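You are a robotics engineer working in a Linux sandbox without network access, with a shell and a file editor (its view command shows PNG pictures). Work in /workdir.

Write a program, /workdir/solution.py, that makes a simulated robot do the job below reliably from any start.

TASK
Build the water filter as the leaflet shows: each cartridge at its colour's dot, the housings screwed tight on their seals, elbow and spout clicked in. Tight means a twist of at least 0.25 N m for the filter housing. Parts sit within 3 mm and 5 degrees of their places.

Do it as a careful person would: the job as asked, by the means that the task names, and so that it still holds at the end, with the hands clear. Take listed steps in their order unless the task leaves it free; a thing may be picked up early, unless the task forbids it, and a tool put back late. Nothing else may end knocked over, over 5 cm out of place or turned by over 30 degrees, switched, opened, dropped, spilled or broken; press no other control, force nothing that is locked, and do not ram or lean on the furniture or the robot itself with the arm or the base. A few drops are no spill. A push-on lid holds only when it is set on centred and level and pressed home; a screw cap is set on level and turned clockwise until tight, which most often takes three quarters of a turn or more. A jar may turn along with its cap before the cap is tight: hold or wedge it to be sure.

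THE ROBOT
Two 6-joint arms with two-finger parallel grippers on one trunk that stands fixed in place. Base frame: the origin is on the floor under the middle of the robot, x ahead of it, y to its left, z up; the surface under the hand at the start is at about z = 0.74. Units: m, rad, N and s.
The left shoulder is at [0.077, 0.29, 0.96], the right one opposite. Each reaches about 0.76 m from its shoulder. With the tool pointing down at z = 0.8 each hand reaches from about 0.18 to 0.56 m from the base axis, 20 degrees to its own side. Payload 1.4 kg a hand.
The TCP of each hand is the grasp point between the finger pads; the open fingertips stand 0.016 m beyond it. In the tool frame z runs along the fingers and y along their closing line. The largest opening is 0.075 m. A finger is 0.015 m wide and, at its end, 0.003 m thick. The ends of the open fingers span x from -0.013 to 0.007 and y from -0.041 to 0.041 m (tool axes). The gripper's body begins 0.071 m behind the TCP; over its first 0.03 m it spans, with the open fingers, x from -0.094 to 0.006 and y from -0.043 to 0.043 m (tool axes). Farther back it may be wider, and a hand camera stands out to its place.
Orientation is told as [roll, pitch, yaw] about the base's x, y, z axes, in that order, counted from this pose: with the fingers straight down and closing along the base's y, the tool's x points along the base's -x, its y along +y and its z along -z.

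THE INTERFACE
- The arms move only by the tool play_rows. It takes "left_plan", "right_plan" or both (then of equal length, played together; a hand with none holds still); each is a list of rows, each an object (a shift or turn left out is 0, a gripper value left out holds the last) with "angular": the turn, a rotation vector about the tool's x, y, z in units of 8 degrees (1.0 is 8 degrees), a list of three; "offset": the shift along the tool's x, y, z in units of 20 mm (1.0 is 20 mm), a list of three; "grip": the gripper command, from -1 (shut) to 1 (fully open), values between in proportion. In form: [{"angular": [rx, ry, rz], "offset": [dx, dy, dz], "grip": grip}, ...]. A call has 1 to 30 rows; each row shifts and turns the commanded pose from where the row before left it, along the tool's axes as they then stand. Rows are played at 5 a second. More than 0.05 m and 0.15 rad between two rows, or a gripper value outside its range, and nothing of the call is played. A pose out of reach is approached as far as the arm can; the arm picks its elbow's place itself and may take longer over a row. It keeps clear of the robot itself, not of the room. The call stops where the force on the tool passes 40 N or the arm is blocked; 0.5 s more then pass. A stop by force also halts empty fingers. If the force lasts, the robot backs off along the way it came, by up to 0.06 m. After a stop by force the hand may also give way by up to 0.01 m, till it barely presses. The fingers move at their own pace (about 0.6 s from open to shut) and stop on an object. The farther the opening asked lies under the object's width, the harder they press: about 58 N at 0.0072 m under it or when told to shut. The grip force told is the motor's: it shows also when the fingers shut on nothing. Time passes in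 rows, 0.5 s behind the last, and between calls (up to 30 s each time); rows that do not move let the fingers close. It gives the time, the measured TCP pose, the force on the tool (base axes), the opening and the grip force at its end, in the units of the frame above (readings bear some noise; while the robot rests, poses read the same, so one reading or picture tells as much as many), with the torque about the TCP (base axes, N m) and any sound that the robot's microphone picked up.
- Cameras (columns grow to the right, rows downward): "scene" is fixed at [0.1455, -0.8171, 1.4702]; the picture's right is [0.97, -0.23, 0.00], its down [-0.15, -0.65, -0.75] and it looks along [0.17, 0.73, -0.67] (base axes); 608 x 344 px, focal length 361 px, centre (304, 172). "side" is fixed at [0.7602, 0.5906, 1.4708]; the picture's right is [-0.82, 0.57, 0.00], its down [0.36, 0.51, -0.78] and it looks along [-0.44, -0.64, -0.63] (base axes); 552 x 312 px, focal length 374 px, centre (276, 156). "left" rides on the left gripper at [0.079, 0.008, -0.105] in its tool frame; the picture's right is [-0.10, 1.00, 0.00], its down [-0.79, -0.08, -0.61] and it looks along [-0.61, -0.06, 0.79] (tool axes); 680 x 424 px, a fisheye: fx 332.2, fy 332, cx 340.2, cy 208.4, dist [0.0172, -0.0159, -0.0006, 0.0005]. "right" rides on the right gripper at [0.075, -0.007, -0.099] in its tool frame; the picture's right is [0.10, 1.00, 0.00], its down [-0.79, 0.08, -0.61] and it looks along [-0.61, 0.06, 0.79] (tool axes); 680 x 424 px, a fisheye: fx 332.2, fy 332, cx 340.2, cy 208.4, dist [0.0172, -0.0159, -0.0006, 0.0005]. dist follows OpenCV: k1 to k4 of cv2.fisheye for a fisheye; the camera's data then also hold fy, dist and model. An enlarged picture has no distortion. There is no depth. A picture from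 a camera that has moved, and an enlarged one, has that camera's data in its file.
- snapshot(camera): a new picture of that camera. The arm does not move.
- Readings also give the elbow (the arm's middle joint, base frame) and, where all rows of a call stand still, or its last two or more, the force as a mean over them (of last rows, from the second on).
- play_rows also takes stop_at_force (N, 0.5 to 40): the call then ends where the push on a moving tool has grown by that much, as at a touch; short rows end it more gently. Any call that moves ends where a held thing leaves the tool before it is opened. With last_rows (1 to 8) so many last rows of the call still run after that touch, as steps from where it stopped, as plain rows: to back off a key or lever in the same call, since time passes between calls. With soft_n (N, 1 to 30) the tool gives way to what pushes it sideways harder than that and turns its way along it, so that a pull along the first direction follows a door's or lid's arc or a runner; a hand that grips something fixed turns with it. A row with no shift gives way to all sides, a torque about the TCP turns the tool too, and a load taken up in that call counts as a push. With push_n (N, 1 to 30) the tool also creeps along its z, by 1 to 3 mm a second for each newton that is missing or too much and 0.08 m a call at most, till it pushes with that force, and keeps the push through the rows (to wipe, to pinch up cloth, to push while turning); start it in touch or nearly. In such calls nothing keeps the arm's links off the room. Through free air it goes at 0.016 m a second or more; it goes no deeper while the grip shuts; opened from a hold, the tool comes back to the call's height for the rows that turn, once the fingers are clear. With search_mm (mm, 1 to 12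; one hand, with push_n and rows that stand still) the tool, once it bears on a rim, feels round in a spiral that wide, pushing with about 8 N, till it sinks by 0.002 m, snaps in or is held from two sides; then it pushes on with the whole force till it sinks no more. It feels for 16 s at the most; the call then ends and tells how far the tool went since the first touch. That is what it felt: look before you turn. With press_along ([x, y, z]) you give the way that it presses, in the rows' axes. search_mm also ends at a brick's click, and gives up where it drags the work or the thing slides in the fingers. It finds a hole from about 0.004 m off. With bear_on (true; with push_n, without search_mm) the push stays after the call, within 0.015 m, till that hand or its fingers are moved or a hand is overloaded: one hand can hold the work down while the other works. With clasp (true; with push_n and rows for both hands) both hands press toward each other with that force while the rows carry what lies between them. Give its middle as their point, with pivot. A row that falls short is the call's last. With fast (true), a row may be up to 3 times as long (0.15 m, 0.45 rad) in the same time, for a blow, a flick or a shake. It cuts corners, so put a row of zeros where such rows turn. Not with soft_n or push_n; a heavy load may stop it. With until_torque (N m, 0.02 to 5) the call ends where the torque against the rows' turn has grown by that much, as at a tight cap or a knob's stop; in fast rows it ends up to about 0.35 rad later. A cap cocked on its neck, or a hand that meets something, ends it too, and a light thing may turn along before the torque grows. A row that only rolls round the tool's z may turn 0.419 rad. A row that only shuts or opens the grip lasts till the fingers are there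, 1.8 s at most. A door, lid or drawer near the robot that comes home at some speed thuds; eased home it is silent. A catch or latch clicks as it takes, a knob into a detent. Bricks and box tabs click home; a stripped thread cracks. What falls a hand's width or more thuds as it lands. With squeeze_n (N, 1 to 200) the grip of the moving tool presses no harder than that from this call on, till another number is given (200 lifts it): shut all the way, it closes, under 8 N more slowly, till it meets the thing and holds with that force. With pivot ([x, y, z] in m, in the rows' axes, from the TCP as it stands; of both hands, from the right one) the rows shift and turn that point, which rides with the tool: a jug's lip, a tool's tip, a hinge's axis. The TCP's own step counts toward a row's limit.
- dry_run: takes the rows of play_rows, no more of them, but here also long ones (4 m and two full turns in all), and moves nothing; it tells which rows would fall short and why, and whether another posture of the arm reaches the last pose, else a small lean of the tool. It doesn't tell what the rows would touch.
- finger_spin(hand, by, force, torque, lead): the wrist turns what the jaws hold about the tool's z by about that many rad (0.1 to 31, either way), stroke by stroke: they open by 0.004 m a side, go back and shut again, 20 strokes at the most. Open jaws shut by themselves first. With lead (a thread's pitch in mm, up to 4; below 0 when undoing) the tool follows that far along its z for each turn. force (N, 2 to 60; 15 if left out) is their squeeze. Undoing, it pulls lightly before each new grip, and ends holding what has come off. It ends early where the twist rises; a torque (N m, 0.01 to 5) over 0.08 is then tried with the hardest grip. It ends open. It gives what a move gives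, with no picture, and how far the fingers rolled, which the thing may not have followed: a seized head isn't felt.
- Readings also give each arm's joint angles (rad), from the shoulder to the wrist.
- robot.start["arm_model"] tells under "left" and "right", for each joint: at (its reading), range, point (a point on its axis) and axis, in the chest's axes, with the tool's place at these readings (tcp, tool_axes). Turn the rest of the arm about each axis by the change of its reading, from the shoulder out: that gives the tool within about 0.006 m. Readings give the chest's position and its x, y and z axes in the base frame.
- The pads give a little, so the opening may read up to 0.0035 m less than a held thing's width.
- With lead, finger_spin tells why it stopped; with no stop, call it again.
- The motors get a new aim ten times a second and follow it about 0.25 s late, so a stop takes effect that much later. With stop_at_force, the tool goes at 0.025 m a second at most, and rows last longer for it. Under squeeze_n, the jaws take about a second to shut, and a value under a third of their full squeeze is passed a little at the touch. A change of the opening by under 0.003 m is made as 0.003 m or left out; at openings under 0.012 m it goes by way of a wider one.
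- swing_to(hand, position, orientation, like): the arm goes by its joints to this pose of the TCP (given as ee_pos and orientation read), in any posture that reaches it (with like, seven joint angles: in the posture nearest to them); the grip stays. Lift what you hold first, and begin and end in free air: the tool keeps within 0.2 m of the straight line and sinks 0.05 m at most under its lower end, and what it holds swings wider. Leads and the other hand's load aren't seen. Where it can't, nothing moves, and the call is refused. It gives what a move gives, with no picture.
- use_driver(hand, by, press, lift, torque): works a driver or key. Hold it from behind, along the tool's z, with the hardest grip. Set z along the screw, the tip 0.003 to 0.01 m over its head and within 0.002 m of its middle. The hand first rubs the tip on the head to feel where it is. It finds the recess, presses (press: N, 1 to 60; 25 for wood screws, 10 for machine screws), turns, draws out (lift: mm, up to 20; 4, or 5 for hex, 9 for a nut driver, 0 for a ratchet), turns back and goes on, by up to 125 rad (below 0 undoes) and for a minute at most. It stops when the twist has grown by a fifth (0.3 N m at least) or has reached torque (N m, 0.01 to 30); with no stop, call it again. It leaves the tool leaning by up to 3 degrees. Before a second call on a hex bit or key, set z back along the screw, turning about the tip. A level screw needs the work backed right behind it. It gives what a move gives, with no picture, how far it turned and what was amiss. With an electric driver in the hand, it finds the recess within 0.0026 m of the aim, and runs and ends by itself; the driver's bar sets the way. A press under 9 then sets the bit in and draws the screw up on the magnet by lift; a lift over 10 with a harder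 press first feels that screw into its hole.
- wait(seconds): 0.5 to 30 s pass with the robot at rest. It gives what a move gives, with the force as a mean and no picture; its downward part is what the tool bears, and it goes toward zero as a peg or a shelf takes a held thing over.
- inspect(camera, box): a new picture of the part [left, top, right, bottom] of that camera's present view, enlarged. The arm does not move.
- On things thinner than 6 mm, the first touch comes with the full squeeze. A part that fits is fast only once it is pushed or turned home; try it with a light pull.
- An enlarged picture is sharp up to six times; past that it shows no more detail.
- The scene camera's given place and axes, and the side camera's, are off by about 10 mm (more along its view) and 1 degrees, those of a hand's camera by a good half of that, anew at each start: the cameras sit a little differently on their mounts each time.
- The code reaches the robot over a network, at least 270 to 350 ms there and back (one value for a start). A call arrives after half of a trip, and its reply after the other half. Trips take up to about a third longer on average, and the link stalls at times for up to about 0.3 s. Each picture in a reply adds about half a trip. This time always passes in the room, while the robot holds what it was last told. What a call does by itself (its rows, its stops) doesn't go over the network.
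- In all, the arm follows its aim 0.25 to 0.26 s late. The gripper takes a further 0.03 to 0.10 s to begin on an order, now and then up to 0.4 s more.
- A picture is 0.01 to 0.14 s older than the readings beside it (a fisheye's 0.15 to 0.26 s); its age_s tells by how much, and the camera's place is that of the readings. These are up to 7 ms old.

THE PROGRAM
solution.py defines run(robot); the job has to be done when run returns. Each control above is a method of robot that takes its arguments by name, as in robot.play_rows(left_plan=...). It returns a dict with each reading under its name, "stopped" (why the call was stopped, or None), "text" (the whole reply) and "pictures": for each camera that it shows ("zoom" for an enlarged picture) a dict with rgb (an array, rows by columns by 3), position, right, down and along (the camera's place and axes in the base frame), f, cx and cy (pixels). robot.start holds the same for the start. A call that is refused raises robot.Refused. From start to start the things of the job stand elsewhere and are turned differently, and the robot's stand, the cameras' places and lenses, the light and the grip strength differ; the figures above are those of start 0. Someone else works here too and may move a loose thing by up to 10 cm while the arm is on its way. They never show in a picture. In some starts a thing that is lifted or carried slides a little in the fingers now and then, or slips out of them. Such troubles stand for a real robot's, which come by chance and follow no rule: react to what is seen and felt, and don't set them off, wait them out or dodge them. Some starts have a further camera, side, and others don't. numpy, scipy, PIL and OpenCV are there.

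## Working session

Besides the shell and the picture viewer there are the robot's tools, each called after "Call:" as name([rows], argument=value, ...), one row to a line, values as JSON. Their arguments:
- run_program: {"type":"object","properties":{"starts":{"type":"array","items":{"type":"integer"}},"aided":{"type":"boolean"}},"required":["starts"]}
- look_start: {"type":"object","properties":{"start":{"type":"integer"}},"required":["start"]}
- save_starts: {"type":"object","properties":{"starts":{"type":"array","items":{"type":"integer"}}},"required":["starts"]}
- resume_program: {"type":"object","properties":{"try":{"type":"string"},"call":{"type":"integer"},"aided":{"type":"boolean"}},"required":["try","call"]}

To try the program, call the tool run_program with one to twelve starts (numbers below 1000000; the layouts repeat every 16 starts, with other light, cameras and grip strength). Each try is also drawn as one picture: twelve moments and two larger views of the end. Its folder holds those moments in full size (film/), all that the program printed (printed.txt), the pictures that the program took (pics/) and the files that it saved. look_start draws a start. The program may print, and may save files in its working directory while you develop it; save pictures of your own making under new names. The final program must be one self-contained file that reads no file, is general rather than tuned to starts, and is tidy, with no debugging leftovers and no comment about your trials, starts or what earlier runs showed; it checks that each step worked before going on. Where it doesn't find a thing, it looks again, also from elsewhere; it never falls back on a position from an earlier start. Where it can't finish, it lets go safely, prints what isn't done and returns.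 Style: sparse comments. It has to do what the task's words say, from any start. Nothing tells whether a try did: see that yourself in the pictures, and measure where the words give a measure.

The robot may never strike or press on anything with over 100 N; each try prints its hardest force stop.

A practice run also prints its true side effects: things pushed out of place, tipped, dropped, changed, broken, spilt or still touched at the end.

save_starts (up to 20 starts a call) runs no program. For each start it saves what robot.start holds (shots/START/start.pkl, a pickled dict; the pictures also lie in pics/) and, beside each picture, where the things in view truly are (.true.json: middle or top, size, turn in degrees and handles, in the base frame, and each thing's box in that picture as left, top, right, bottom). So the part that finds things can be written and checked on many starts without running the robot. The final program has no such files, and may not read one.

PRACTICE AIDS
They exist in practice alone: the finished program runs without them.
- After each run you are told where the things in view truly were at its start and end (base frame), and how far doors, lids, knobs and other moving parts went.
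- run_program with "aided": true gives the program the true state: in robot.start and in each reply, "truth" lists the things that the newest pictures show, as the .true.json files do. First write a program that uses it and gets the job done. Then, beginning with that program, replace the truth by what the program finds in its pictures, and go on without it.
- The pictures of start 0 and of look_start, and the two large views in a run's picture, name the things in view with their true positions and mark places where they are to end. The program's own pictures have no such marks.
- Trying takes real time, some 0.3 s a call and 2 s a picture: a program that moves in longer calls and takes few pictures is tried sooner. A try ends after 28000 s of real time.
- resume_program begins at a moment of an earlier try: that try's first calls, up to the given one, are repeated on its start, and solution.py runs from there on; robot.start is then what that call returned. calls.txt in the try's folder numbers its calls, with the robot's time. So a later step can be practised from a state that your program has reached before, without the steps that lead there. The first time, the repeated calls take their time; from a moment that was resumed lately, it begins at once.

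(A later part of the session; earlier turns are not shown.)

```bash
cd /workdir && ls && wc -l src/*.py && cat mk.sh
```

```text
__pycache__
exp1.py
exp10.py
exp2.py
exp3.py
exp4.py
exp5.py
exp6.py
exp7.py
exp8.py
exp9.py
mk.sh
pics
runs
shots
solution.py
src
start0
tmp
   189 src/a_core.py
    79 src/b_cam.py
   270 src/c_edge.py
    98 src/d_shapes.py
    58 src/dev0.py
    85 src/dev1.py
   272 src/e_arm.py
   295 src/e_parts.py
   150 src/f_rig.py
    88 src/g_cal.py
   212 src/g_map.py
   168 src/h_job.py
   267 src/i_see.py
   182 src/j_plan.py
   196 src/k_hands.py
   318 src/l_job.py
  2927 total
#!/bin/sh
# mk.sh [-c checkpoint.pkl] extra files
cd /workdir
if [ "$1" = "-c" ]; then python -c "import base64,sys;print('STATE=',base64.b64encode(open(sys.argv[1],'rb').read()))" $2 > tmp/state.py; shift; shift; S=tmp/state.py; fi
cat src/[a-z]_*.py $S "$@" > solution.py && python -m py_compile solution.py
```

```bash
cd /workdir && cat src/a_core.py src/b_cam.py src/c_edge.py
```

```text
from contextlib import suppress
from functools import lru_cache
from itertools import islice, permutations

import cv2
import numpy as np
from scipy.ndimage import maximum_filter1d, minimum_filter1d
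from scipy.spatial.transform import Rotation

TABLE, BACK = 0.74, 0.04
EX, EY, EZ = np.eye(3)
DOWN = np.diag([-1.0, 1.0, -1.0])
HANDS = ('left', 'right')


# ---------------------------------------------------------------- geometry

def dot(a, b):
    return np.einsum('...i,...i->...', a, b)


def lengths(v):
    return np.sqrt(dot(v, v))


def unit(v):
    return v / (lengths(v)[..., None] + 1e-12)


def norm(v):
    return float(np.linalg.norm(v))


def rot(v):
    v = np.asarray(v, float)
    if v.ndim == 1:
        return cv2.Rodrigues(v.reshape(3, 1))[0]
    return Rotation.from_rotvec(v.reshape(-1, 3)).as_matrix().reshape(v.shape + (3,))


def rotvec(R):
    return Rotation.from_matrix(R[..., :3, :3]).as_rotvec()


def pose(R=None, p=(0, 0, 0)):
    R, p = np.eye(3) if R is None else np.asarray(R, float), np.asarray(p, float)
    T = np.zeros(np.broadcast_shapes(R.shape[:-2], p.shape[:-1]) + (4, 4))
    T[..., :3, :3], T[..., :3, 3], T[..., 3, 3] = R, p, 1
    return T


def shift(p):
    return pose(None, p)


def spin(angle, axis=EZ):
    return pose(rot(np.asarray(angle, float)[..., None] * axis))


def inv(T):
    R = np.swapaxes(T[..., :3, :3], -1, -2)
    return pose(R, -(R @ T[..., :3, 3:])[..., 0])


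def apply(T, p):
    """Points under a pose; several poses put their index first."""
    p = np.asarray(p, float)
    turned = p @ np.swapaxes(T[..., :3, :3], -1, -2)
    return turned + (T[..., :3, 3] if p.ndim == 1 else T[..., None, :3, 3])


def wrap(a):
    return (a + np.pi) % (2 * np.pi) - np.pi


def nudge(x):
    """A pose from a shift and a rotation vector."""
    return pose(rot(x[3:6]), x[:3])


def frame(z, x, p=(0, 0, 0)):
    """The pose with this z axis whose x axis lies nearest to x."""
    z = unit(z)
    y = unit(np.cross(z, x))
    x = np.cross(y, z)
    return pose(np.stack(np.broadcast_arrays(x, y, z), -1), p)


def tool_down(p, yaw=0.0, pitch=0.0):
    """Fingers down; a positive pitch swings them forward, away from the camera."""
    return shift(p) @ spin(yaw) @ spin(pitch, -EY) @ pose(DOWN)


def backed(tool, distance=BACK):
    return tool @ shift(-distance * EZ)


def raised(T, height):
    return shift(height * EZ) @ T


def blend(A, B, t):
    t = np.asarray(t, float)[..., None]
    R = A[:3, :3] @ rot(t * rotvec(A[:3, :3].T @ B[:3, :3]))
    return pose(R, A[:3, 3] + t * (B[:3, 3] - A[:3, 3]))


def gap(A, B):
    """Distance and angle between two poses."""
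    return norm(A[:3, 3] - B[:3, 3]), norm(rotvec(A[:3, :3].T @ B[:3, :3]))


def angle_about(axis, a, b):
    return np.arctan2(dot(axis, np.cross(a, b)), dot(a, b) - dot(axis, a) * dot(axis, b))


def turned(v, axis, angle):
    c, s = np.cos(angle)[..., None], np.sin(angle)[..., None]
    return v * c + np.cross(axis, v) * s + axis * dot(axis, v)[..., None] * (1 - c)


def ramp(x, low, high):
    return np.clip((x - low) / (high - low), 0, 1)


def grid(*values):
    return [g.ravel() for g in np.meshgrid(*values, indexing='ij')]


class Chain:
    """Kinematics of one arm: a yaw, three parallel pitches and a two-axis wrist."""
    USED = [0, 1, 3, 4, 5, 6]

    def __init__(self, model, chest):
        pick = lambda key: np.array(model[key], float)[self.USED]
        self.q0, self.limits = pick('at'), pick('range')
        self.point = apply(chest, pick('point'))
        self.axis = unit(pick('axis') @ chest[:3, :3].T)
        R = Rotation.from_matrix(np.array(model['tool_axes']).T).as_matrix()
        self.home = chest @ pose(R, model['tcp'])
        self.wrist = self.point[5] + self.axis[5] * (self.axis[5] @ (self.point[4] - self.point[5]))

    def frames(self, q):
        out, T = [], np.eye(4)
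        for i in range(6):
            R = rot((q[..., i, None] - self.q0[i]) * self.axis[i])
            T = T @ pose(R, self.point[i] - R @ self.point[i])
            out.append(T)
        return out

    def fk(self, q):
        return self.frames(np.asarray(q, float))[-1] @ self.home

    def axes(self, q):
        """A point on each joint's axis, and the axis."""
        F = np.stack(self.frames(q), -3)
        turn = lambda v: (F[..., :3, :3] @ v[:, :, None])[..., 0]
        return turn(self.point) + F[..., :3, 3], turn(self.axis)

    def jacobian(self, q, at):
        points, axes = self.axes(q)
        return np.hstack([np.cross(axes, at - points), axes]).T

    def ik(self, T):
        """Elbow-up joint angles; not a number where the pose is too far away."""
        ax, pt, n = self.axis, self.point, self.axis[1]
        G = T @ inv(self.home)
        wrist = apply(G, self.wrist) - pt[0]
        yaw = angle_about(ax[0], self.wrist - pt[0], wrist)
        wrist, z, x = (turned(v, ax[0], -yaw) for v in (wrist, G[..., :3, :3] @ ax[5], G[..., :3, :3] @ ax[4]))
        sense = np.sign(np.cross(ax[4], ax[5]) @ n)
        side = sense * (np.arcsin(np.clip(z @ n, -1, 1)) - np.arcsin(ax[5] @ n))
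        total = angle_about(n, turned(ax[5], ax[4], side), z)
        roll = angle_about(ax[5], ax[4], turned(turned(x, n, -total), ax[4], -side))
        flat = lambda v: v - n * dot(n, v)[..., None]
        goal = flat(wrist + pt[0] + turned(pt[3] - self.wrist, n, total) - pt[1])
        upper, fore = flat(pt[2] - pt[1]), flat(pt[3] - pt[2])
        c = (dot(goal, goal) - upper @ upper - fore @ fore) / (2 * norm(upper) * norm(fore))
        bend = angle_about(n, upper, fore)
        elbow = np.sign(bend) * np.arccos(np.where(np.abs(c) > 1, np.nan, c)) - bend
        lift = angle_about(n, upper + turned(fore, n, elbow), goal)
        d = np.stack([yaw, lift, elbow, total - lift - elbow, side, roll], -1)
        mid = self.limits.mean(1)
        return mid + wrap(self.q0 + d - mid)

    def margin(self, q):
        """Least distance of a joint from its end (rad); negative where out of reach."""
        room = np.minimum(q - self.limits[:, 0], self.limits[:, 1] - q) - [0, 0, 0.45, 0, 0.15, 0]
        return np.nan_to_num(room.min(-1), nan=-1.0)


# ---------------------------------------------------------------- pictures

class View:
    """A picture with its lens; T is the camera's pose as read."""

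    def __init__(self, pic):
        self.rgb = np.asarray(pic['rgb'])
        self.h, self.w = self.rgb.shape[:2]
        self.f = np.array([pic['f'], pic.get('fy', pic['f'])], float)
        self.c = np.array([pic['cx'], pic['cy']], float) - 0.5
        self.k = np.array(pic['dist'], float) if pic.get('model') == 'fisheye' else None
        R = np.array([pic['right'], pic['down'], pic['along']], float).T
        self.T = pose(Rotation.from_matrix(R).as_matrix(), pic['position'])
        self.zoom = max(1.0, self.f[0] / 332) if self.k is None else 1.0
        self.blocked = np.full((self.h, self.w), 9.0, np.float16)

    @property
    @lru_cache(4)
    def soft(self):
        return cv2.GaussianBlur(self.rgb.astype(np.float32), (0, 0), 0.7)

    def slopes(self, blur):
        img = cv2.GaussianBlur(self.soft, (0, 0), blur)
        gx, gy = (cv2.Sobel(img, cv2.CV_32F, a, 1 - a, scale=blur / 4) for a in (1, 0))
        return gx, gy, img @ np.float32(LIGHT)

    def edges(self):
        """The strength of sharp edges round each pixel, as a tensor of their directions."""
        gx, gy = (cv2.Sobel(self.soft, cv2.CV_32F, a, 1 - a, scale=0.25) for a in (1, 0))
        tensor = np.dstack([each @ np.float32(LIGHT) for each in (gx * gx, gx * gy, gy * gy)])
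        size = tensor[..., 0] + tensor[..., 2] + 1e-6
        sharp = np.sqrt(size) - cv2.erode(np.sqrt(size), np.ones((5, 5), np.uint8))
        worth = ramp(sharp / (0.7 + self.grain() + 0.01 * self.soft @ np.float32(LIGHT)), 0.6, 2.5)
        return cv2.GaussianBlur(tensor * (worth / size)[..., None], (0, 0), 1.5)

    @lru_cache(4)
    def grain(self):
        step = self.soft[::5, 2:] - self.soft[::5, :-2]
        return float(np.sqrt(np.median((step * step).mean(-1))))

    def clear(self, uv, depth):
        """Whether points lie in the picture and nothing known stands before them."""
        u, v = np.round(uv[..., 0]).astype(int), np.round(uv[..., 1]).astype(int)
        ok = (u > 2) & (v > 2) & (u < self.w - 3) & (v < self.h - 3)
        if self.k is not None:
            ok &= lengths(uv - self.c) < 1.06 * self.f[0]
        return ok & (depth < self.blocked[np.clip(v, 0, self.h - 1), np.clip(u, 0, self.w - 1)])

    def bend(self, th):
        t = th * th
        return th * (1 + t * (self.k[0] + t * (self.k[1] + t * (self.k[2] + t * self.k[3]))))

    def pixel(self, p):
        """Pixels of points in the camera's frame."""
        if self.k is None:
            return self.c + self.f * p[..., :2] / np.maximum(p[..., 2:], 1e-4)
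        r = np.hypot(p[..., 0], p[..., 1]) + 1e-12
        th = np.arctan2(r, p[..., 2])
        d = np.where(th < 1.4, self.bend(np.minimum(th, 1.4)), 3.0)
        return self.c + self.f * p[..., :2] * (d / r)[..., None]

    def ray(self, uv):
        m = (np.asarray(uv, float) - self.c) / self.f
        if self.k is None:
            return unit(np.concatenate([m, np.ones_like(m[..., :1])], -1))
        d = lengths(m)[..., None] + 1e-12
        th = d.copy()
        for _ in range(6):
            th = th + (d - self.bend(th))
        return np.concatenate([m / d * np.sin(th), np.cos(th)], -1)

    def project(self, p):
        return self.pixel(apply(inv(self.T), p))

    def on_plane(self, uv, z):
        d = self.ray(uv) @ self.T[:3, :3].T
        return self.T[:3, 3] + d * (z - self.T[2, 3]) / np.minimum(d[..., 2:], -1e-3)


# ---------------------------------------------------------------- outlines

ANY = np.zeros(3)
LIGHT = np.ones(3) / 3
DARK = -LIGHT
RED = np.array([0.8, -1.3, 0.5])
GREEN = np.array([-0.6, 1.0, -0.4])
BLUE = np.array([-0.7, -0.3, 1.0])
WOOD = np.array([-0.4, 1.4, -1.0])


class Outline:
    """Edge points of a shape: place, tangent, outward way, and the tint of the inner side.

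    Faint edges (of chrome or clear plastic) are known by being the outermost sharp ones.
    """

    def __init__(self, eye):
        self.eye, self.parts, self.solids, self.faint = np.asarray(eye, float), [], [], False

    def add(self, p, tangent, out, tint, keep=True):
        p = np.atleast_2d(p)
        cols = [np.broadcast_to(a, p.shape) for a in (p, tangent, out, tint)]
        keep = np.broadcast_to(keep, len(p))[:, None]
        self.parts.append(np.hstack(cols + [keep, np.full((len(p), 1), self.faint)]))

    def circle(self, c, r, tint, n=24, axis=EZ, side=None, hole=False):
        """side: 'near' or 'far' keeps the half that does or doesn't face the eye."""
        u = unit(np.cross(axis, EY if abs(axis[1]) < 0.9 else EX))
        a = (np.arange(n)[:, None] + 0.5) * 2 * np.pi / n
        out = np.cos(a) * u + np.sin(a) * np.cross(axis, u)
        p = np.asarray(c) + r * out
        facing = np.sum(unit(self.eye - p) * out, 1)
        keep = {None: True, 'near': facing > 0, 'far': facing <= 0}[side]
        tangent = np.cross(axis, out)
        self.add(p, tangent, -out if hole else out, tint, keep)
        return p, out, facing

    def flanks(self, a, b, r, tint, n=6):
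        a, b = np.asarray(a, float), np.asarray(b, float)
        axis = unit(b - a)
        e = self.eye - a
        e = e - axis * (axis @ e)
        c = min(r / (norm(e) + 1e-9), 1.0)
        t = (np.arange(n)[:, None] + 0.5) / n
        for s in (1, -1):
            out = c * unit(e) + s * np.sqrt(1 - c * c) * np.cross(axis, unit(e))
            self.add(a + t * (b - a) + r * out, axis, out, tint, c < 1)

    def rim(self, c, r, axis, tint, n=24, inner=None):
        """The end of a cylinder, axis outward: its outline, and with inner the edge before its face."""
        axis = np.asarray(axis, float)
        seen = (self.eye - c) @ axis > 0
        p, out, facing = self.circle(c, r, tint, n, axis, 'far' if seen else 'near')
        if not seen:
            self.parts[-1][:, 6:9] = unit(out + axis)
        if inner is not None:
            self.add(p, np.cross(axis, out), out, inner, seen & (facing > 0))

    def lathe(self, foot, profile, tint, n, creases=()):
        """A convex upright body from its rings (radius, height), upward; creases: rings that show before its faces."""
        rings = np.vstack([profile, [0, profile[-1][1]]])
        faces = np.vstack([[0, -1], np.diff(rings, axis=0)[:, ::-1] * [1, -1]])
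        for k, (r, z) in enumerate(profile):
            p, out, _ = self.circle(foot + EZ * z, r, tint, n)
            below, above = (unit(a * out + b * EZ) for a, b in faces[k:k + 2])
            sees_below, sees_above = dot(below, self.eye - p) > 0, dot(above, self.eye - p) > 0
            self.parts[-1][:, 6:9], self.parts[-1][:, 12] = unit(below + above), sees_below != sees_above
            if k in creases:
                self.add(p, np.cross(EZ, out), out, ANY, sees_below & sees_above)

    def solid(self, a, b, r):
        self.solids.append((np.asarray(a, float), np.asarray(b, float), r))

    def table(self):
        rows = np.vstack(self.parts)
        for a, b, r in self.solids:
            rows[hidden(rows[:, :3], self.eye, a, b, r), 12] = 0
        return rows


def hidden(p, eye, a, b, r):
    """Whether the cylinder from a to b lies between the points and the eye."""
    length = norm(b - a)
    axis = (b - a) / length
    o, d = p - a, eye - p
    oz, dz = o @ axis, d @ axis
    o, d = o - oz[:, None] * axis, d - dz[:, None] * axis
    A, B, C = (d * d).sum(1) + 1e-12, (o * d).sum(1), (o * o).sum(1) - r * r
    root = np.sqrt(np.maximum(B * B - A * C, 0))
    dz = np.where(abs(dz) < 1e-9, 1e-9, dz)
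    z0, z1 = -oz / dz, (length - oz) / dz
    lo = np.maximum(np.maximum((-B - root) / A, np.minimum(z0, z1)), 0)
    hi = np.minimum(np.minimum((-B + root) / A, np.maximum(z0, z1)), 1)
    return hi - lo > 0.004


def sample(img, uv):
    uv = np.asarray(uv, np.float32)
    flat = uv.reshape(-1, 2)
    pad = -len(flat) % 1024
    grid = np.vstack([flat, np.zeros((pad, 2), np.float32)]).reshape(-1, 1024, 2)
    got = cv2.remap(img, grid[..., 0], grid[..., 1], cv2.INTER_LINEAR, borderMode=cv2.BORDER_REPLICATE)
    return got.reshape(-1, *img.shape[2:])[:len(flat)].reshape(uv.shape[:-1] + img.shape[2:])


def place_outline(view, X, rows):
    """Pixels and outward normals of an outline whose shape stands at X in the camera's frame."""
    p = apply(X, rows[:, :3])
    uv = view.pixel(p)
    t = unit(view.pixel(p + 1e-4 * rows[:, 3:6] @ X[:3, :3].T) - uv)
    n = np.stack([t[:, 1], -t[:, 0]], 1)
    out = view.pixel(p + 1e-4 * rows[:, 6:9] @ X[:3, :3].T) - uv
    n *= np.where((n * out).sum(1) < 0, -1, 1)[:, None]
    ok = (rows[:, 12] > 0) & (p[:, 2] > 0.02) & view.clear(uv, lengths(p))
    return uv, n, ok


def contrast(step, level, tint):
    """Strength of a colour step (inner minus outer), in the sense that the tint asks for."""
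    plain = np.abs(tint).sum(-1) == 0
    return np.where(plain, np.sqrt((step * step).mean(-1)), (step * tint).sum(-1)) / (level + 25)


def edge_peaks(view, uv, n, rows, reach):
    """Edges along each point's normal, in half pixels: their exact shifts, and their worth from 0 to 1."""
    half = int(2 * reach) + 15
    s = np.arange(-half, half + 1) / 2
    t = np.stack([-n[:, 1], n[:, 0]], 1)
    line = uv[:, None] + s[None, :, None] * n[:, None]
    along = (-1.5, 0, 1.5) if view.zoom < 2 else (-3, -1.5, 0, 1.5, 3)
    prof = sum(sample(view.soft, line + k * t[:, None]) for k in along) / len(along)
    step, s = prof[:, :-4] - prof[:, 4:], s[2:-2]
    level = (prof[:, :-4] + prof[:, 4:]).mean(-1) / 2
    g = contrast(step, level, rows[:, None, 9:12])
    raw, worth = g * (level + 25), 0.8 * ramp(g, 0.015, 0.07) + 0.2 * ramp(g, 0.07, 0.25)
    faint = rows[:, 13] > 0
    if faint.any():
        sharp = raw[faint] - minimum_filter1d(raw[faint], 15, axis=1)
        beyond = np.roll(maximum_filter1d(sharp, 9, axis=1), -9, axis=1)
        noise = 0.5 + 0.6 * view.grain()
        worth[faint] = ramp(sharp / noise, 0.8, 2.5) * (1 - 0.7 * ramp(beyond / (noise + 0.15 * sharp), 1, 2))
    a, b, c = raw[:, 11:-13], raw[:, 12:-12], raw[:, 13:-11]
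    fine = np.clip(0.5 * (a - c) / np.minimum(a - 2 * b + c, -1e-6), -0.5, 0.5)
    return s[12:-12] + 0.5 * fine, worth[:, 12:-12] * (b >= a) * (b >= c)


def best_edges(shifts, worth, expected, reach):
    i = (worth * np.exp(-0.7 * ((shifts - expected) / reach) ** 2)).argmax(1)
    return shifts[np.arange(len(i)), i], worth[np.arange(len(i)), i]


def best_motion(worth, J, reach, rng):
    """The parameter step, in prior deviations, under which most points come to lie on edges."""
    _, size, ways = np.linalg.svd(J / np.sqrt(len(J)), full_matrices=False)
    ways, size = ways[size > 0.15], size[size > 0.15]
    moves, index = (2 * J @ ways.T).astype(np.float32), np.arange(len(J))
    width = worth.shape[1]
    mean, root = np.zeros(len(ways)), np.diag(np.minimum(1, 0.5 * reach / size))
    for blur in np.geomspace(max(reach / 6, 1), 0.7, 6):
        near = np.exp(-0.5 * (np.arange(-int(5 * blur), int(5 * blur) + 1) / (2 * blur)) ** 2)
        padded = np.pad(worth, ((0, 0), (len(near) // 2,) * 2)).astype(np.float32)
        table = np.max([padded[:, k:k + width] * w for k, w in enumerate(near)], 0)
        table[:, [0, -1]] = 0
        u = mean + rng.normal(size=(700, len(ways))) @ root.T
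        at = np.clip(u.astype(np.float32) @ moves.T + width / 2, 0, width - 1).astype(int)
        best = u[np.argsort(0.004 * dot(u, u) - table[index, at].mean(1))[:25]]
        mean = best[:12].mean(0)
        root = np.linalg.cholesky(np.atleast_2d(np.cov(best.T)) + np.diag(np.minimum(0.4 * blur / size, 0.3) ** 2))
    return best[:3].mean(0) @ ways


def edge_scores(view, uv, n, tint, blur):
    """How well each outline point lies on an edge, from 0 to 1."""
    gx, gy, level = view.slopes(blur)
    step = -(sample(gx, uv) * n[..., :1] + sample(gy, uv) * n[..., 1:])
    return np.clip(contrast(step, sample(level, uv), tint), -0.05, 0.15) / 0.15


class Fit:
    """Parameters x that lay outlines on pictures.

    terms: (view, outline for an eye, the shape's pose in the camera's frame for x);
    spread: the prior deviation of each parameter from zero.
    """

    def __init__(self, terms, spread, x=None):
        self.terms, self.spread = terms, np.asarray(spread, float)
        self.x = np.zeros(len(self.spread)) if x is None else np.array(x, float)
        self.info = np.zeros((len(self.x),) * 2)
        self.share, self.count = 0.0, 0

    def outlines(self):
        for view, shape, place in self.terms:
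            X = place(self.x)
            rows = shape(inv(X)[:3, 3])
            uv, n, ok = place_outline(view, X, rows)
            yield view, place, rows[ok], uv[ok], n[ok]

    def misses(self, view, place, p, uv, n):
        """How far points lie beyond their marks, and how that changes with the parameters."""
        h = np.minimum(self.spread, 0.01) * 0.01
        X = np.array([place(self.x + d) for d in np.vstack([0 * h, np.diag(h)])])
        r = dot(view.pixel(apply(X, p)) - uv, n)
        return r[0], (r[1:] - r[0]).T / h

    def solve(self, marks, scale, move=True):
        r, J = (np.concatenate(each) for each in zip(*(self.misses(*mark[:-1]) for mark in marks)))
        weight = np.concatenate([mark[-1] for mark in marks])
        dx = np.zeros_like(self.x)
        for s in scale * np.array([2.0, 1.5, 1.0, 1.0, 1.0, 1.0] * move):
            w = weight / (1 + ((r + J @ dx) / s) ** 2) ** 2 / 1.5 ** 2
            self.info = J.T @ (J * w[:, None])
            dx = -np.linalg.solve(self.info + np.diag(self.spread ** -2), J.T @ (w * r) + self.x / self.spread ** 2)
        self.x = self.x + dx
        return r + J @ dx, weight

    def coarse(self, reach, blur=2.0, together=False):
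        """Shifts the outline over each picture to where it lies on the most edges."""
        s = np.arange(-reach, reach + 1e-6, blur)
        shifts = np.stack(grid(s, s), 1)
        seen = [item for item in self.outlines() if len(item[2]) >= 8]
        scores = [edge_scores(view, uv + view.zoom * shifts[:, None], n, rows[:, 9:12], blur * view.zoom).mean(1)
                  * (1 - 0.2 * dot(shifts, shifts) / reach ** 2) for view, _, rows, uv, n in seen]
        if together:
            scores = [np.mean(scores, 0)] * len(seen)
        if seen:
            self.solve([(view, place, rows[:, :3], uv + view.zoom * shifts[score.argmax()], n, np.ones(len(rows)))
                        for (view, place, rows, uv, n), score in zip(seen, scores)], 3.0)
        return self

    def search(self, reach):
        """Tries many poses in each picture, up to about this many pixels off."""
        marks, rng = [], np.random.default_rng(0)
        for view, place, rows, uv, n in self.outlines():
            if len(rows) >= 8:
                shifts, worth = edge_peaks(view, uv, n, rows, reach * view.zoom)
                J = self.misses(view, place, rows[:, :3], uv, n)[1] * self.spread
                expected = J @ best_motion(worth, J, reach * view.zoom, rng)
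                d, weight = best_edges(shifts, worth, expected[:, None], 1.5)
                marks.append((view, place, rows[:, :3], uv + d[:, None] * n, n, weight * (np.abs(d - expected) < 3)))
        if marks:
            self.solve(marks, 0.5 * reach)
            self.solve(marks, 2.0)
        return self

    def marks(self, reach):
        for view, place, rows, uv, n in self.outlines():
            if len(rows) >= 4:
                far = reach * view.zoom ** 0.5
                d, weight = best_edges(*edge_peaks(view, uv, n, rows, far), 0, far)
                yield view, place, rows[:, :3], uv + d[:, None] * n, n, weight

    def refine(self, reaches=(6, 4, 3, 2, 2)):
        """Draws the outlines onto the nearest edges; a last reach of 0 only counts the points that lie on one."""
        self.share, self.count = 0.0, 0
        for reach in reaches:
            marks = list(self.marks(reach or 2))
            if not marks:
                return self
            r, weight = self.solve(marks, max(0.3 * reach, 0.7), reach > 0)
        self.count = len(r)
        self.share = float(np.mean(np.minimum(2 * weight, 1) * (np.abs(r) < 1.2)))
        return self

    @property
    def worth(self):
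        return self.share * self.count ** 0.25
```

```bash
cd /workdir && cat src/d_shapes.py src/e_arm.py
```

```text
# ---------------------------------------------------------------- the parts

PLATE = np.array([0.175, 0.055, 0.03])
SEATS = np.array([[-0.092, 0.008, 0], [0, 0.008, 0], [0.092, 0.008, 0]])
PORTS = {'elbow': np.array([-0.152, 0.008, 0]), 'spout': np.array([0.152, 0.008, 0])}
BOSS_R, BOSS_TOP, PEG_R, PEG_TOP = 0.024, 0.046, 0.0068, 0.06
PORT_R, PORT_TOP, DOT_Y = 0.0109, 0.048, -0.038

# Finger: depth z, thickness, and how far it flares away from the camera.
FINGER = np.array([[0.0154, 0.0022, -0.005], [0.011, 0.0033, -0.0087], [0.003, 0.0047, -0.0173],
                   [-0.005, 0.0061, -0.024], [-0.013, 0.0077, -0.0302], [-0.027, 0.0136, -0.0412],
                   [-0.042, 0.0199, -0.06], [-0.056, 0.026, -0.097], [-0.071, 0.027, -0.097]])
FINGER_FRONT = 0.006


def finger_outline(eye, width):
    o = Outline(eye)
    z = np.linspace(0.0135, -0.04, 30)
    at = lambda z, col: np.interp(-z, -FINGER[:, 0], FINGER[:, col])
    for s in (1, -1):
        front = np.stack([0 * z + FINGER_FRONT, s * (width / 2 + at(z, 1)), z], 1)
        far = np.stack([at(z, 2), s * (width / 2 + 0.035 * (0.016 - z)), z], 1)[:24]
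        o.add(front, unit(np.gradient(front, axis=0)), s * EY, DARK)
        o.add(far, unit(np.gradient(far, axis=0)), -s * EY, DARK)
        o.add([[0.005, s * (width / 2 + t), FINGER[0, 0]] for t in np.linspace(0.0006, 0.0016, 4)], EY, EZ, DARK)
    return o.table()


def block(view, X, corners, grow=3):
    """Notes that the hull of these points hides what lies behind it."""
    p = apply(X, corners)
    if p[:, 2].min() < 0.005:
        return
    mask = np.zeros((view.h, view.w), np.uint8)
    hull = cv2.convexHull(np.clip(view.pixel(p), -3000, 3000).astype(np.int32))
    cv2.fillConvexPoly(mask, hull, 1)
    cv2.polylines(mask, [hull], True, 1, int(2 * grow * view.zoom) + 1)
    depth = lengths(p).mean() - 0.012
    view.blocked[mask > 0] = np.minimum(view.blocked[mask > 0], depth)


def block_gripper(view, X, width):
    for s in (1, -1):
        for pair in zip(FINGER[:-1], FINGER[1:]):
            block(view, X, [[x, s * (width / 2 + y), z] for z, t, far in pair
                            for x in (FINGER_FRONT, far) for y in (0, t)])
    for y in np.arange(-0.06, 0.06, 0.02):
        block(view, X, [[x, y + d, z] for x in (0.008, -0.09) for d in (0, 0.02) for z in (-0.056, -0.095)])


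def block_balls(view, places, radii):
    corners = np.stack(grid(*[[-0.6, 0.6]] * 3), 1)
    for place, r in zip(places, radii):
        block(view, inv(view.T), place + r * np.vstack([corners, np.eye(3), -np.eye(3)]))


def block_trunk(view):
    for y in np.arange(-0.45, 0.45, 0.05):
        block(view, inv(view.T), np.stack(grid([0.08, 0.168], [y, y + 0.05], [0.798, 0.866]), 1))


def plate_edges(o):
    half, bevel = PLATE * [1, 1, 0.5], 0.005
    middle = EZ * half[2]
    for a, n in ((0, 40), (1, 14)):
        b, axis = 1 - a, np.eye(3)[a]
        for sb in (1, -1):
            for sz in (1, -1):
                p = np.zeros((n, 3))
                p[:, a] = np.linspace(-1, 1, n) * (half[a] - 0.012)
                p[:, b], p[:, 2] = sb * (half[b] - bevel), sz * (half[2] - bevel)
                e = (o.eye - middle - p[0]) * (1 - axis)
                k = min(bevel / norm(e), 1.0)
                outs = [k * unit(e) + s * np.sqrt(1 - k * k) * np.cross(axis, unit(e)) for s in (1, -1)]
                out = max(outs, key=lambda v: min(v[b] * sb, v[2] * sz))
                o.add(p + middle + bevel * out, axis, out, LIGHT, min(out[b] * sb, out[2] * sz) >= 0)


def base_outline(eye):
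    o, top = Outline(eye), PLATE[2]
    plate_edges(o)
    for seat in SEATS:
        o.circle([seat[0], DOT_Y, top], 0.0089, DARK, 16)
        o.lathe(seat, [(BOSS_R, top), (BOSS_R, 0.0428), (0.0224, BOSS_TOP)], DARK, 36, [2])
        o.flanks(seat + EZ * top, seat + EZ * 0.043, BOSS_R - 0.0002, DARK, 3)
        o.solid(seat + EZ * top, seat + EZ * 0.045, 0.0215)
        o.lathe(seat, [(PEG_R, BOSS_TOP), (PEG_R, 0.058), (0.0051, PEG_TOP)], ANY, 10)
        o.flanks(seat + EZ * BOSS_TOP, seat + EZ * 0.058, PEG_R, ANY, 3)
        o.solid(seat + EZ * top, seat + EZ * 0.059, 0.0058)
    for name, tint in (('elbow', BLUE), ('spout', ANY)):
        port = PORTS[name]
        o.lathe(port, [(PORT_R, top), (PORT_R, PORT_TOP)], tint, 24)
        o.flanks(port + EZ * top, port + EZ * PORT_TOP, PORT_R, tint, 5)
        o.circle(port + EZ * PORT_TOP, 0.0066, ANY, 10)
        o.solid(port + EZ * top, port + EZ * (PORT_TOP - 0.001), PORT_R - 0.0007)
    return o.table()


# ---------------------------------------------------------------- the arms

OPEN = 0.075
BAND = np.array([3.3, 12.5, 9, 9.5, 6, 5.5]) * 1e-3
STIFFNESS = np.array([80.0, 80, 80, 10, 10, 10])
FRICTION = BAND * STIFFNESS
FLEX = np.array([0, 0.3, 0.3, 5, 5, 5]) * 1e-3
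BACKLASH = np.array([2.5, 1.5, 0.4, 0.4, 1.0, 0.5]) * 1e-3

# Balls round the links: the link, its place before and over the shoulder with all joints at zero, radius.
LINK_BALLS = np.array([
    [0, -0.02, -0.04, 0.05], [0, 0, 0, 0.05], [1, 0, 0.07, 0.045], [1, 0, 0.14, 0.045], [1, 0, 0.2, 0.048],
    [1, 0, 0.264, 0.058], [2, -0.05, 0.28, 0.052], [2, -0.06, 0.34, 0.043], [2, -0.06, 0.4, 0.043],
    [2, -0.06, 0.455, 0.043], [2, -0.06, 0.509, 0.048], [3, -0.085, 0.545, 0.038], [3, -0.112, 0.583, 0.044],
    [3, -0.06, 0.583, 0.044]])
LINK_MASS = np.array([0, 0, 0.3, 0.3, 0.3, 0.3, 0.2, 0.2, 0.2, 0.2, 0.2, 0.2, 0.25, 0.4])
# Balls in a finger: x, distance behind its inner face, z, radius.
FINGER_BALLS = np.array([[x, y, z, r] for z, y, r, xs in (
    (0.0135, 0.001, 0.0025, (0.004, -0.0035)), (0.005, 0.0015, 0.0032, (0.003, -0.005, -0.012)),
    (-0.004, 0.003, 0.004, (0.002, -0.009, -0.02)), (-0.015, 0.0045, 0.005, (0.001, -0.013, -0.027)),
    (-0.027, 0.008, 0.007, (-0.001, -0.018, -0.035)), (-0.042, 0.012, 0.01, (-0.004, -0.027, -0.05)),
    (-0.06, 0.016, 0.013, (-0.006, -0.033, -0.06, -0.085))) for x in xs])
BODY_BALLS = np.array(
    [[x, y, -0.082, 0.014] for x in np.linspace(-0.083, -0.005, 5) for y in (-0.032, 0.032)]
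    + [[x, y, -0.086, 0.017] for x in (-0.079, -0.044, -0.009) for y in (-0.011, 0.011)]
    + [[-0.044, 0, -0.12, 0.042], [0.008, 0, -0.128, 0.016], [0.034, 0, -0.128, 0.016], [0.06, 0, -0.128, 0.016],
       [0.091, 0, -0.121, 0.032]])


def hand_balls(width):
    balls = np.vstack([FINGER_BALLS, FINGER_BALLS * [1, -1, 1, 1], BODY_BALLS])
    side = np.repeat([0.5, -0.5, 0], [len(FINGER_BALLS)] * 2 + [len(BODY_BALLS)])
    return balls[:, :3] + (side * width)[..., None] * EY, balls[:, 3]


class Arm:
    """One arm: its readings, its commanded joints, and how its true joints differ from the read ones."""

    def __init__(self, name, start):
        self.name, self.side = name, 1 if name == 'left' else -1
        self.chest = pose(Rotation.from_matrix(np.array(start['chest axes']).T).as_matrix(), start['chest position'])
        self.model = start['arm_model'][name]
        self.chain = self.motors = Chain(self.model, self.chest)
        zero = self.chain.frames(np.zeros(6))
        shoulder = apply(zero[1], self.chain.point[1])
        self.links = [(int(k), apply(inv(zero[int(k)]), shoulder + self.chest[:3, :3] @ [x, 0, z]))
                      for k, x, z, _ in LINK_BALLS]
        self.offset, self.trim, self.flex, self.backlash = np.zeros(6), np.zeros(6), FLEX, BACKLASH
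        self.read(start)
        self.lens = View(start['pictures'][name])
        self.mount = inv(self.chain.fk(self.reading)) @ self.lens.T
        self.aim, self.sense, self.torque = self.reading.copy(), np.zeros(6), np.zeros(6)
        self.held, self.grasp, self.span = None, None, 0.0

    def read(self, reply):
        q = np.array(reply[self.name + '_joint angles'])[Chain.USED]
        R = Rotation.from_euler('xyz', reply[self.name + '_orientation']).as_matrix() @ DOWN
        T = self.motors.fk(q)
        weight = np.array([3.0, 3.0, 3.0, 0.8, 0.8, 0.8]) * 1e3
        J = self.motors.jacobian(q, T[:3, 3]) * weight[:, None]
        miss = np.r_[reply[self.name + '_ee_pos'] - T[:3, 3], rotvec(R @ T[:3, :3].T)] * weight
        self.reading = q + np.linalg.solve(J.T @ J + np.eye(6) * 1e6, J.T @ miss)
        self.width = reply[self.name + '_gripper_width']
        self.force = np.array(reply[self.name + '_force'])
        self.moment = np.array(reply[self.name + '_moment'])

    def footing(self, x):
        """A small move of the whole arm about its foot."""
        return shift(self.motors.point[0]) @ nudge(x) @ shift(-self.motors.point[0])

    def link_places(self, frames):
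        return np.stack([apply(frames[k], p) for k, p in self.links], -2)

    def weight_torque(self, q):
        frames = self.chain.frames(q)
        hand = apply(frames[-1] @ self.chain.home, [-0.035, 0, -0.09])
        places = np.concatenate([self.link_places(frames), hand[..., None, :]], -2)
        borne = np.r_[LINK_MASS, 0.75] * (np.r_[LINK_BALLS[:, 0], 5] >= np.arange(6)[:, None])
        points, axes = self.chain.axes(q)
        lever = borne @ places - borne.sum(1)[:, None] * points
        return dot(np.cross(lever, -9.81 * EZ), axes)

    def error(self, q, sense):
        """sense: the way that each joint last moved. The trim holds near the posture in which it was measured."""
        return self.offset + self.trim + self.flex * (self.weight_torque(q) - self.torque) - self.backlash * sense

    @property
    def q(self):
        return self.reading + self.error(self.reading, self.sense)

    @property
    def T(self):
        return self.chain.fk(self.q)

    def strength(self, q, at, way=-EZ):
        """The hardest push at a point that the soft joints give before the robot takes the arm for blocked."""
        points, axes = self.chain.axes(q)
        lead = axes * (dot(np.cross(axes, at - points), way) / STIFFNESS)[..., None]
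        trail = np.cross(lead, self.chain.fk(q)[..., None, :3, 3] - points).sum(-2)
        return 1 / np.maximum(lengths(trail) / 0.1, lengths(lead.sum(-2)) / 0.3)

    def balls(self, q, width=None, load=None):
        """Middles and radii of the balls round the links, the hand and its load."""
        hand, radii = hand_balls(self.width if width is None else width)
        if load is None and self.held:
            load = self.held.balls_from(self.grasp)
        if load is not None and len(load):
            hand, radii = np.vstack([hand, load[:, :3]]), np.r_[radii, load[:, 3]]
        frames = self.chain.frames(q)
        places = np.concatenate([self.link_places(frames), apply(frames[-1] @ self.chain.home, hand)], -2)
        return places, np.r_[LINK_BALLS[:, 3], radii]


# ---------------------------------------------------------------- the room

class Solid:
    """A box (three half sizes) or a cylinder along z (radius and half length)."""

    def __init__(self, T, half):
        self.T, self.half = T, np.asarray(half, float)

    def moved(self, T):
        return Solid(T @ self.T, self.half)

    def distance(self, p):
        x, y, z = np.moveaxis(np.abs((p - self.T[:3, 3]) @ self.T[:3, :3]), -1, 0)
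        d = [each - half for each, half in zip([x, y, z] if len(self.half) == 3 else [np.sqrt(x * x + y * y), z], self.half)]
        return np.sqrt(sum(np.maximum(each, 0) ** 2 for each in d)) + np.minimum(np.max(d, 0), 0)


def box(low, high):
    low, high = np.asarray(low, float), np.asarray(high, float)
    return Solid(shift((low + high) / 2), (high - low) / 2)


def rod(a, b, r):
    a, b = np.asarray(a, float), np.asarray(b, float)
    return Solid(frame(b - a, [0.3, 0.9, 0.1], (a + b) / 2), [r, norm(b - a) / 2])


def ball_gaps(a, ra, b, rb):
    """Least gap between two sets of balls, for each pose."""
    if a.ndim == 3 and len(a) > 50:
        b = np.broadcast_to(b, a.shape[:1] + b.shape[-2:])
        return np.concatenate([ball_gaps(a[k:k + 50], ra, b[k:k + 50], rb) for k in range(0, len(a), 50)])
    square = dot(a, a)[..., :, None] + dot(b, b)[..., None, :] - 2 * a @ np.swapaxes(b, -1, -2)
    return (np.sqrt(np.abs(square, out=square), out=square) - (ra[:, None] + rb)).min((-1, -2))


def arm_gaps(a, ra, b, rb):
    """The same for the two arms, whose links the robot keeps farther apart than their hands."""
    padded = lambda r: r + 0.013 * (np.arange(len(r)) < len(LINK_BALLS))
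    return ball_gaps(a, padded(ra), b, padded(rb))


def solid_gaps(places, radii, solids, far=0.05):
    """Least gap between balls and the table or these solids, for each pose."""
    flat, r = places.reshape(-1, 3), np.broadcast_to(radii, places.shape[:-1]).ravel()
    least = np.minimum(flat[:, 2] - r - TABLE, far)
    square = dot(flat, flat)
    for solid in solids:
        c = solid.T[:3, 3]
        near = np.flatnonzero(square - 2 * flat @ c + c @ c < (norm(solid.half) + r + far) ** 2)
        least[near] = np.minimum(least[near], solid.distance(flat[near]) - r[near])
    return least.reshape(places.shape[:-1]).min(-1)


TRUNK = [box([-0.08, -0.455, 0.795], [0.17, 0.455, 0.868]), rod([-0.04, 0, 0.86], [-0.04, 0, 1.7], 0.04)]


class Space:
    """The free room of one arm among solids and the other arm."""

    def __init__(self, arm, solids, other=None, width=None, load=None):
        self.arm, self.solids, self.width, self.load = arm, TRUNK + list(solids), width, load
        self.other = other

    def clearance(self, q, margin=0.02):
        q = np.atleast_2d(q)
        out = np.full(len(q), -1.0)
        reachable = np.flatnonzero(self.arm.chain.margin(q) > margin)
        for part in np.array_split(reachable, len(reachable) // 400 + 1):
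            if not len(part):
                continue
            places, radii = self.arm.balls(q[part], self.width, self.load)
            least = solid_gaps(places[:, 4:], radii[4:], self.solids)
            hand = len(LINK_BALLS)
            least = np.minimum(least, ball_gaps(places[:, hand:], radii[hand:], places[:, :9], radii[:9]))
            if self.other is not None:
                least = np.minimum(least, arm_gaps(places, radii, *self.other))
            out[part] = least
        return out

    def clearance_at(self, T):
        return self.clearance(self.arm.chain.ik(T))

    def passable(self, a, b, need):
        """need: the clearance wanted at a, on the way, and at b."""
        length = joint_length(b - a)
        t = np.linspace(0, 1, int(length / 0.015) + 3)
        wanted = np.minimum(need[1], np.minimum(need[0] + 0.15 * t * length, need[2] + 0.15 * (1 - t) * length))
        q = a + t[:, None] * (b - a)
        return all((self.clearance(q[k::4], -0.5) >= wanted[k::4]).all() for k in (2, 0, 1, 3) if k < len(q))

    def route(self, a, b, rng, room=0.02):
        """Joint waypoints of a free way from a to b, or None."""
        nodes = np.array([a, b])
        blocked, checked = set(), set()
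        for batch in range(5):
            need = np.minimum(self.clearance(nodes, -0.5) - 0.002, room)
            cost = joint_length(nodes[:, None] - nodes) + 0.03 + 4 * (room - need)
            for _ in range(150):
                for i, j in blocked:
                    cost[i, j] = cost[j, i] = np.inf
                way = shortest_way(cost)
                if way is None:
                    break
                for i, j in zip(way[:-1], way[1:]):
                    if (i, j) in checked:
                        continue
                    if not self.passable(nodes[i], nodes[j], (need[i], room, need[j])):
                        blocked.add((i, j))
                        break
                    checked.add((i, j))
                else:
                    return nodes[way]
            nodes = np.vstack([nodes, self.detours(a, b, rng, room + 0.005, batch),
                               *(self.exits(end, rng, room, batch) for end in (a, b))])
        return None

    def detours(self, a, b, rng, room, wider):
        chain, n = self.arm.chain, 120
        t = np.clip(rng.uniform(-0.4, 1.4, (n, 1)), 0, 1)
        T = chain.fk(a + t * (b - a) + rng.normal(0, 0.08 * wider, (n, 6)))
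        T[:, :3, 3] += (rng.normal(0, 0.02 + 0.02 * wider, (n, 3)) + EZ * rng.uniform(0, 0.16, (n, 1))
                        - T[:, :3, 2] * rng.uniform(0, 0.08, (n, 1)))
        q = chain.ik(T)
        return q[self.clearance(q) >= room][:14 + 8 * wider]

    def exits(self, q, rng, room, wider):
        """Freer postures that can be got to straight from a narrow place."""
        T, here = self.arm.chain.fk(q), self.clearance(q, -0.5)[0]
        if here > room + 0.005:
            return np.zeros((0, 6))
        near = q + rng.normal(size=(200, 6)) * rng.uniform(0.02, 0.25, (200, 1))
        if not wider:
            near = self.arm.chain.ik(np.array([move(T, d) for move in (backed, raised) for d in (0.03, 0.06, 0.12)]))
        free = self.clearance(near)
        order = [k for k in np.argsort(joint_length(near - q) - 8 * np.minimum(free, room + 0.005))[:25] if free[k] > here + 0.003]
        good = (near[k] for k in order if self.passable(q, near[k], (here - 0.002, room, free[k] - 0.002)))
        return np.reshape(list(islice(good, 3)), (-1, 6))


def joint_length(dq):
    return np.sqrt(((dq * [0.5, 0.5, 0.4, 0.25, 0.2, 0.15]) ** 2).sum(-1))


def shortest_way(cost):
    """Nodes from the first to the second."""
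    total, before = cost[0].copy(), np.zeros(len(cost), int)
    for _ in range(4):
        through = total[:, None] + cost
        better = through.min(0) < total - 1e-9
        before[better], total[better] = through.argmin(0)[better], through.min(0)[better]
    if not np.isfinite(total[1]):
        return None
    way = [1]
    while way[-1]:
        way.append(int(before[way[-1]]))
    return way[::-1]
```

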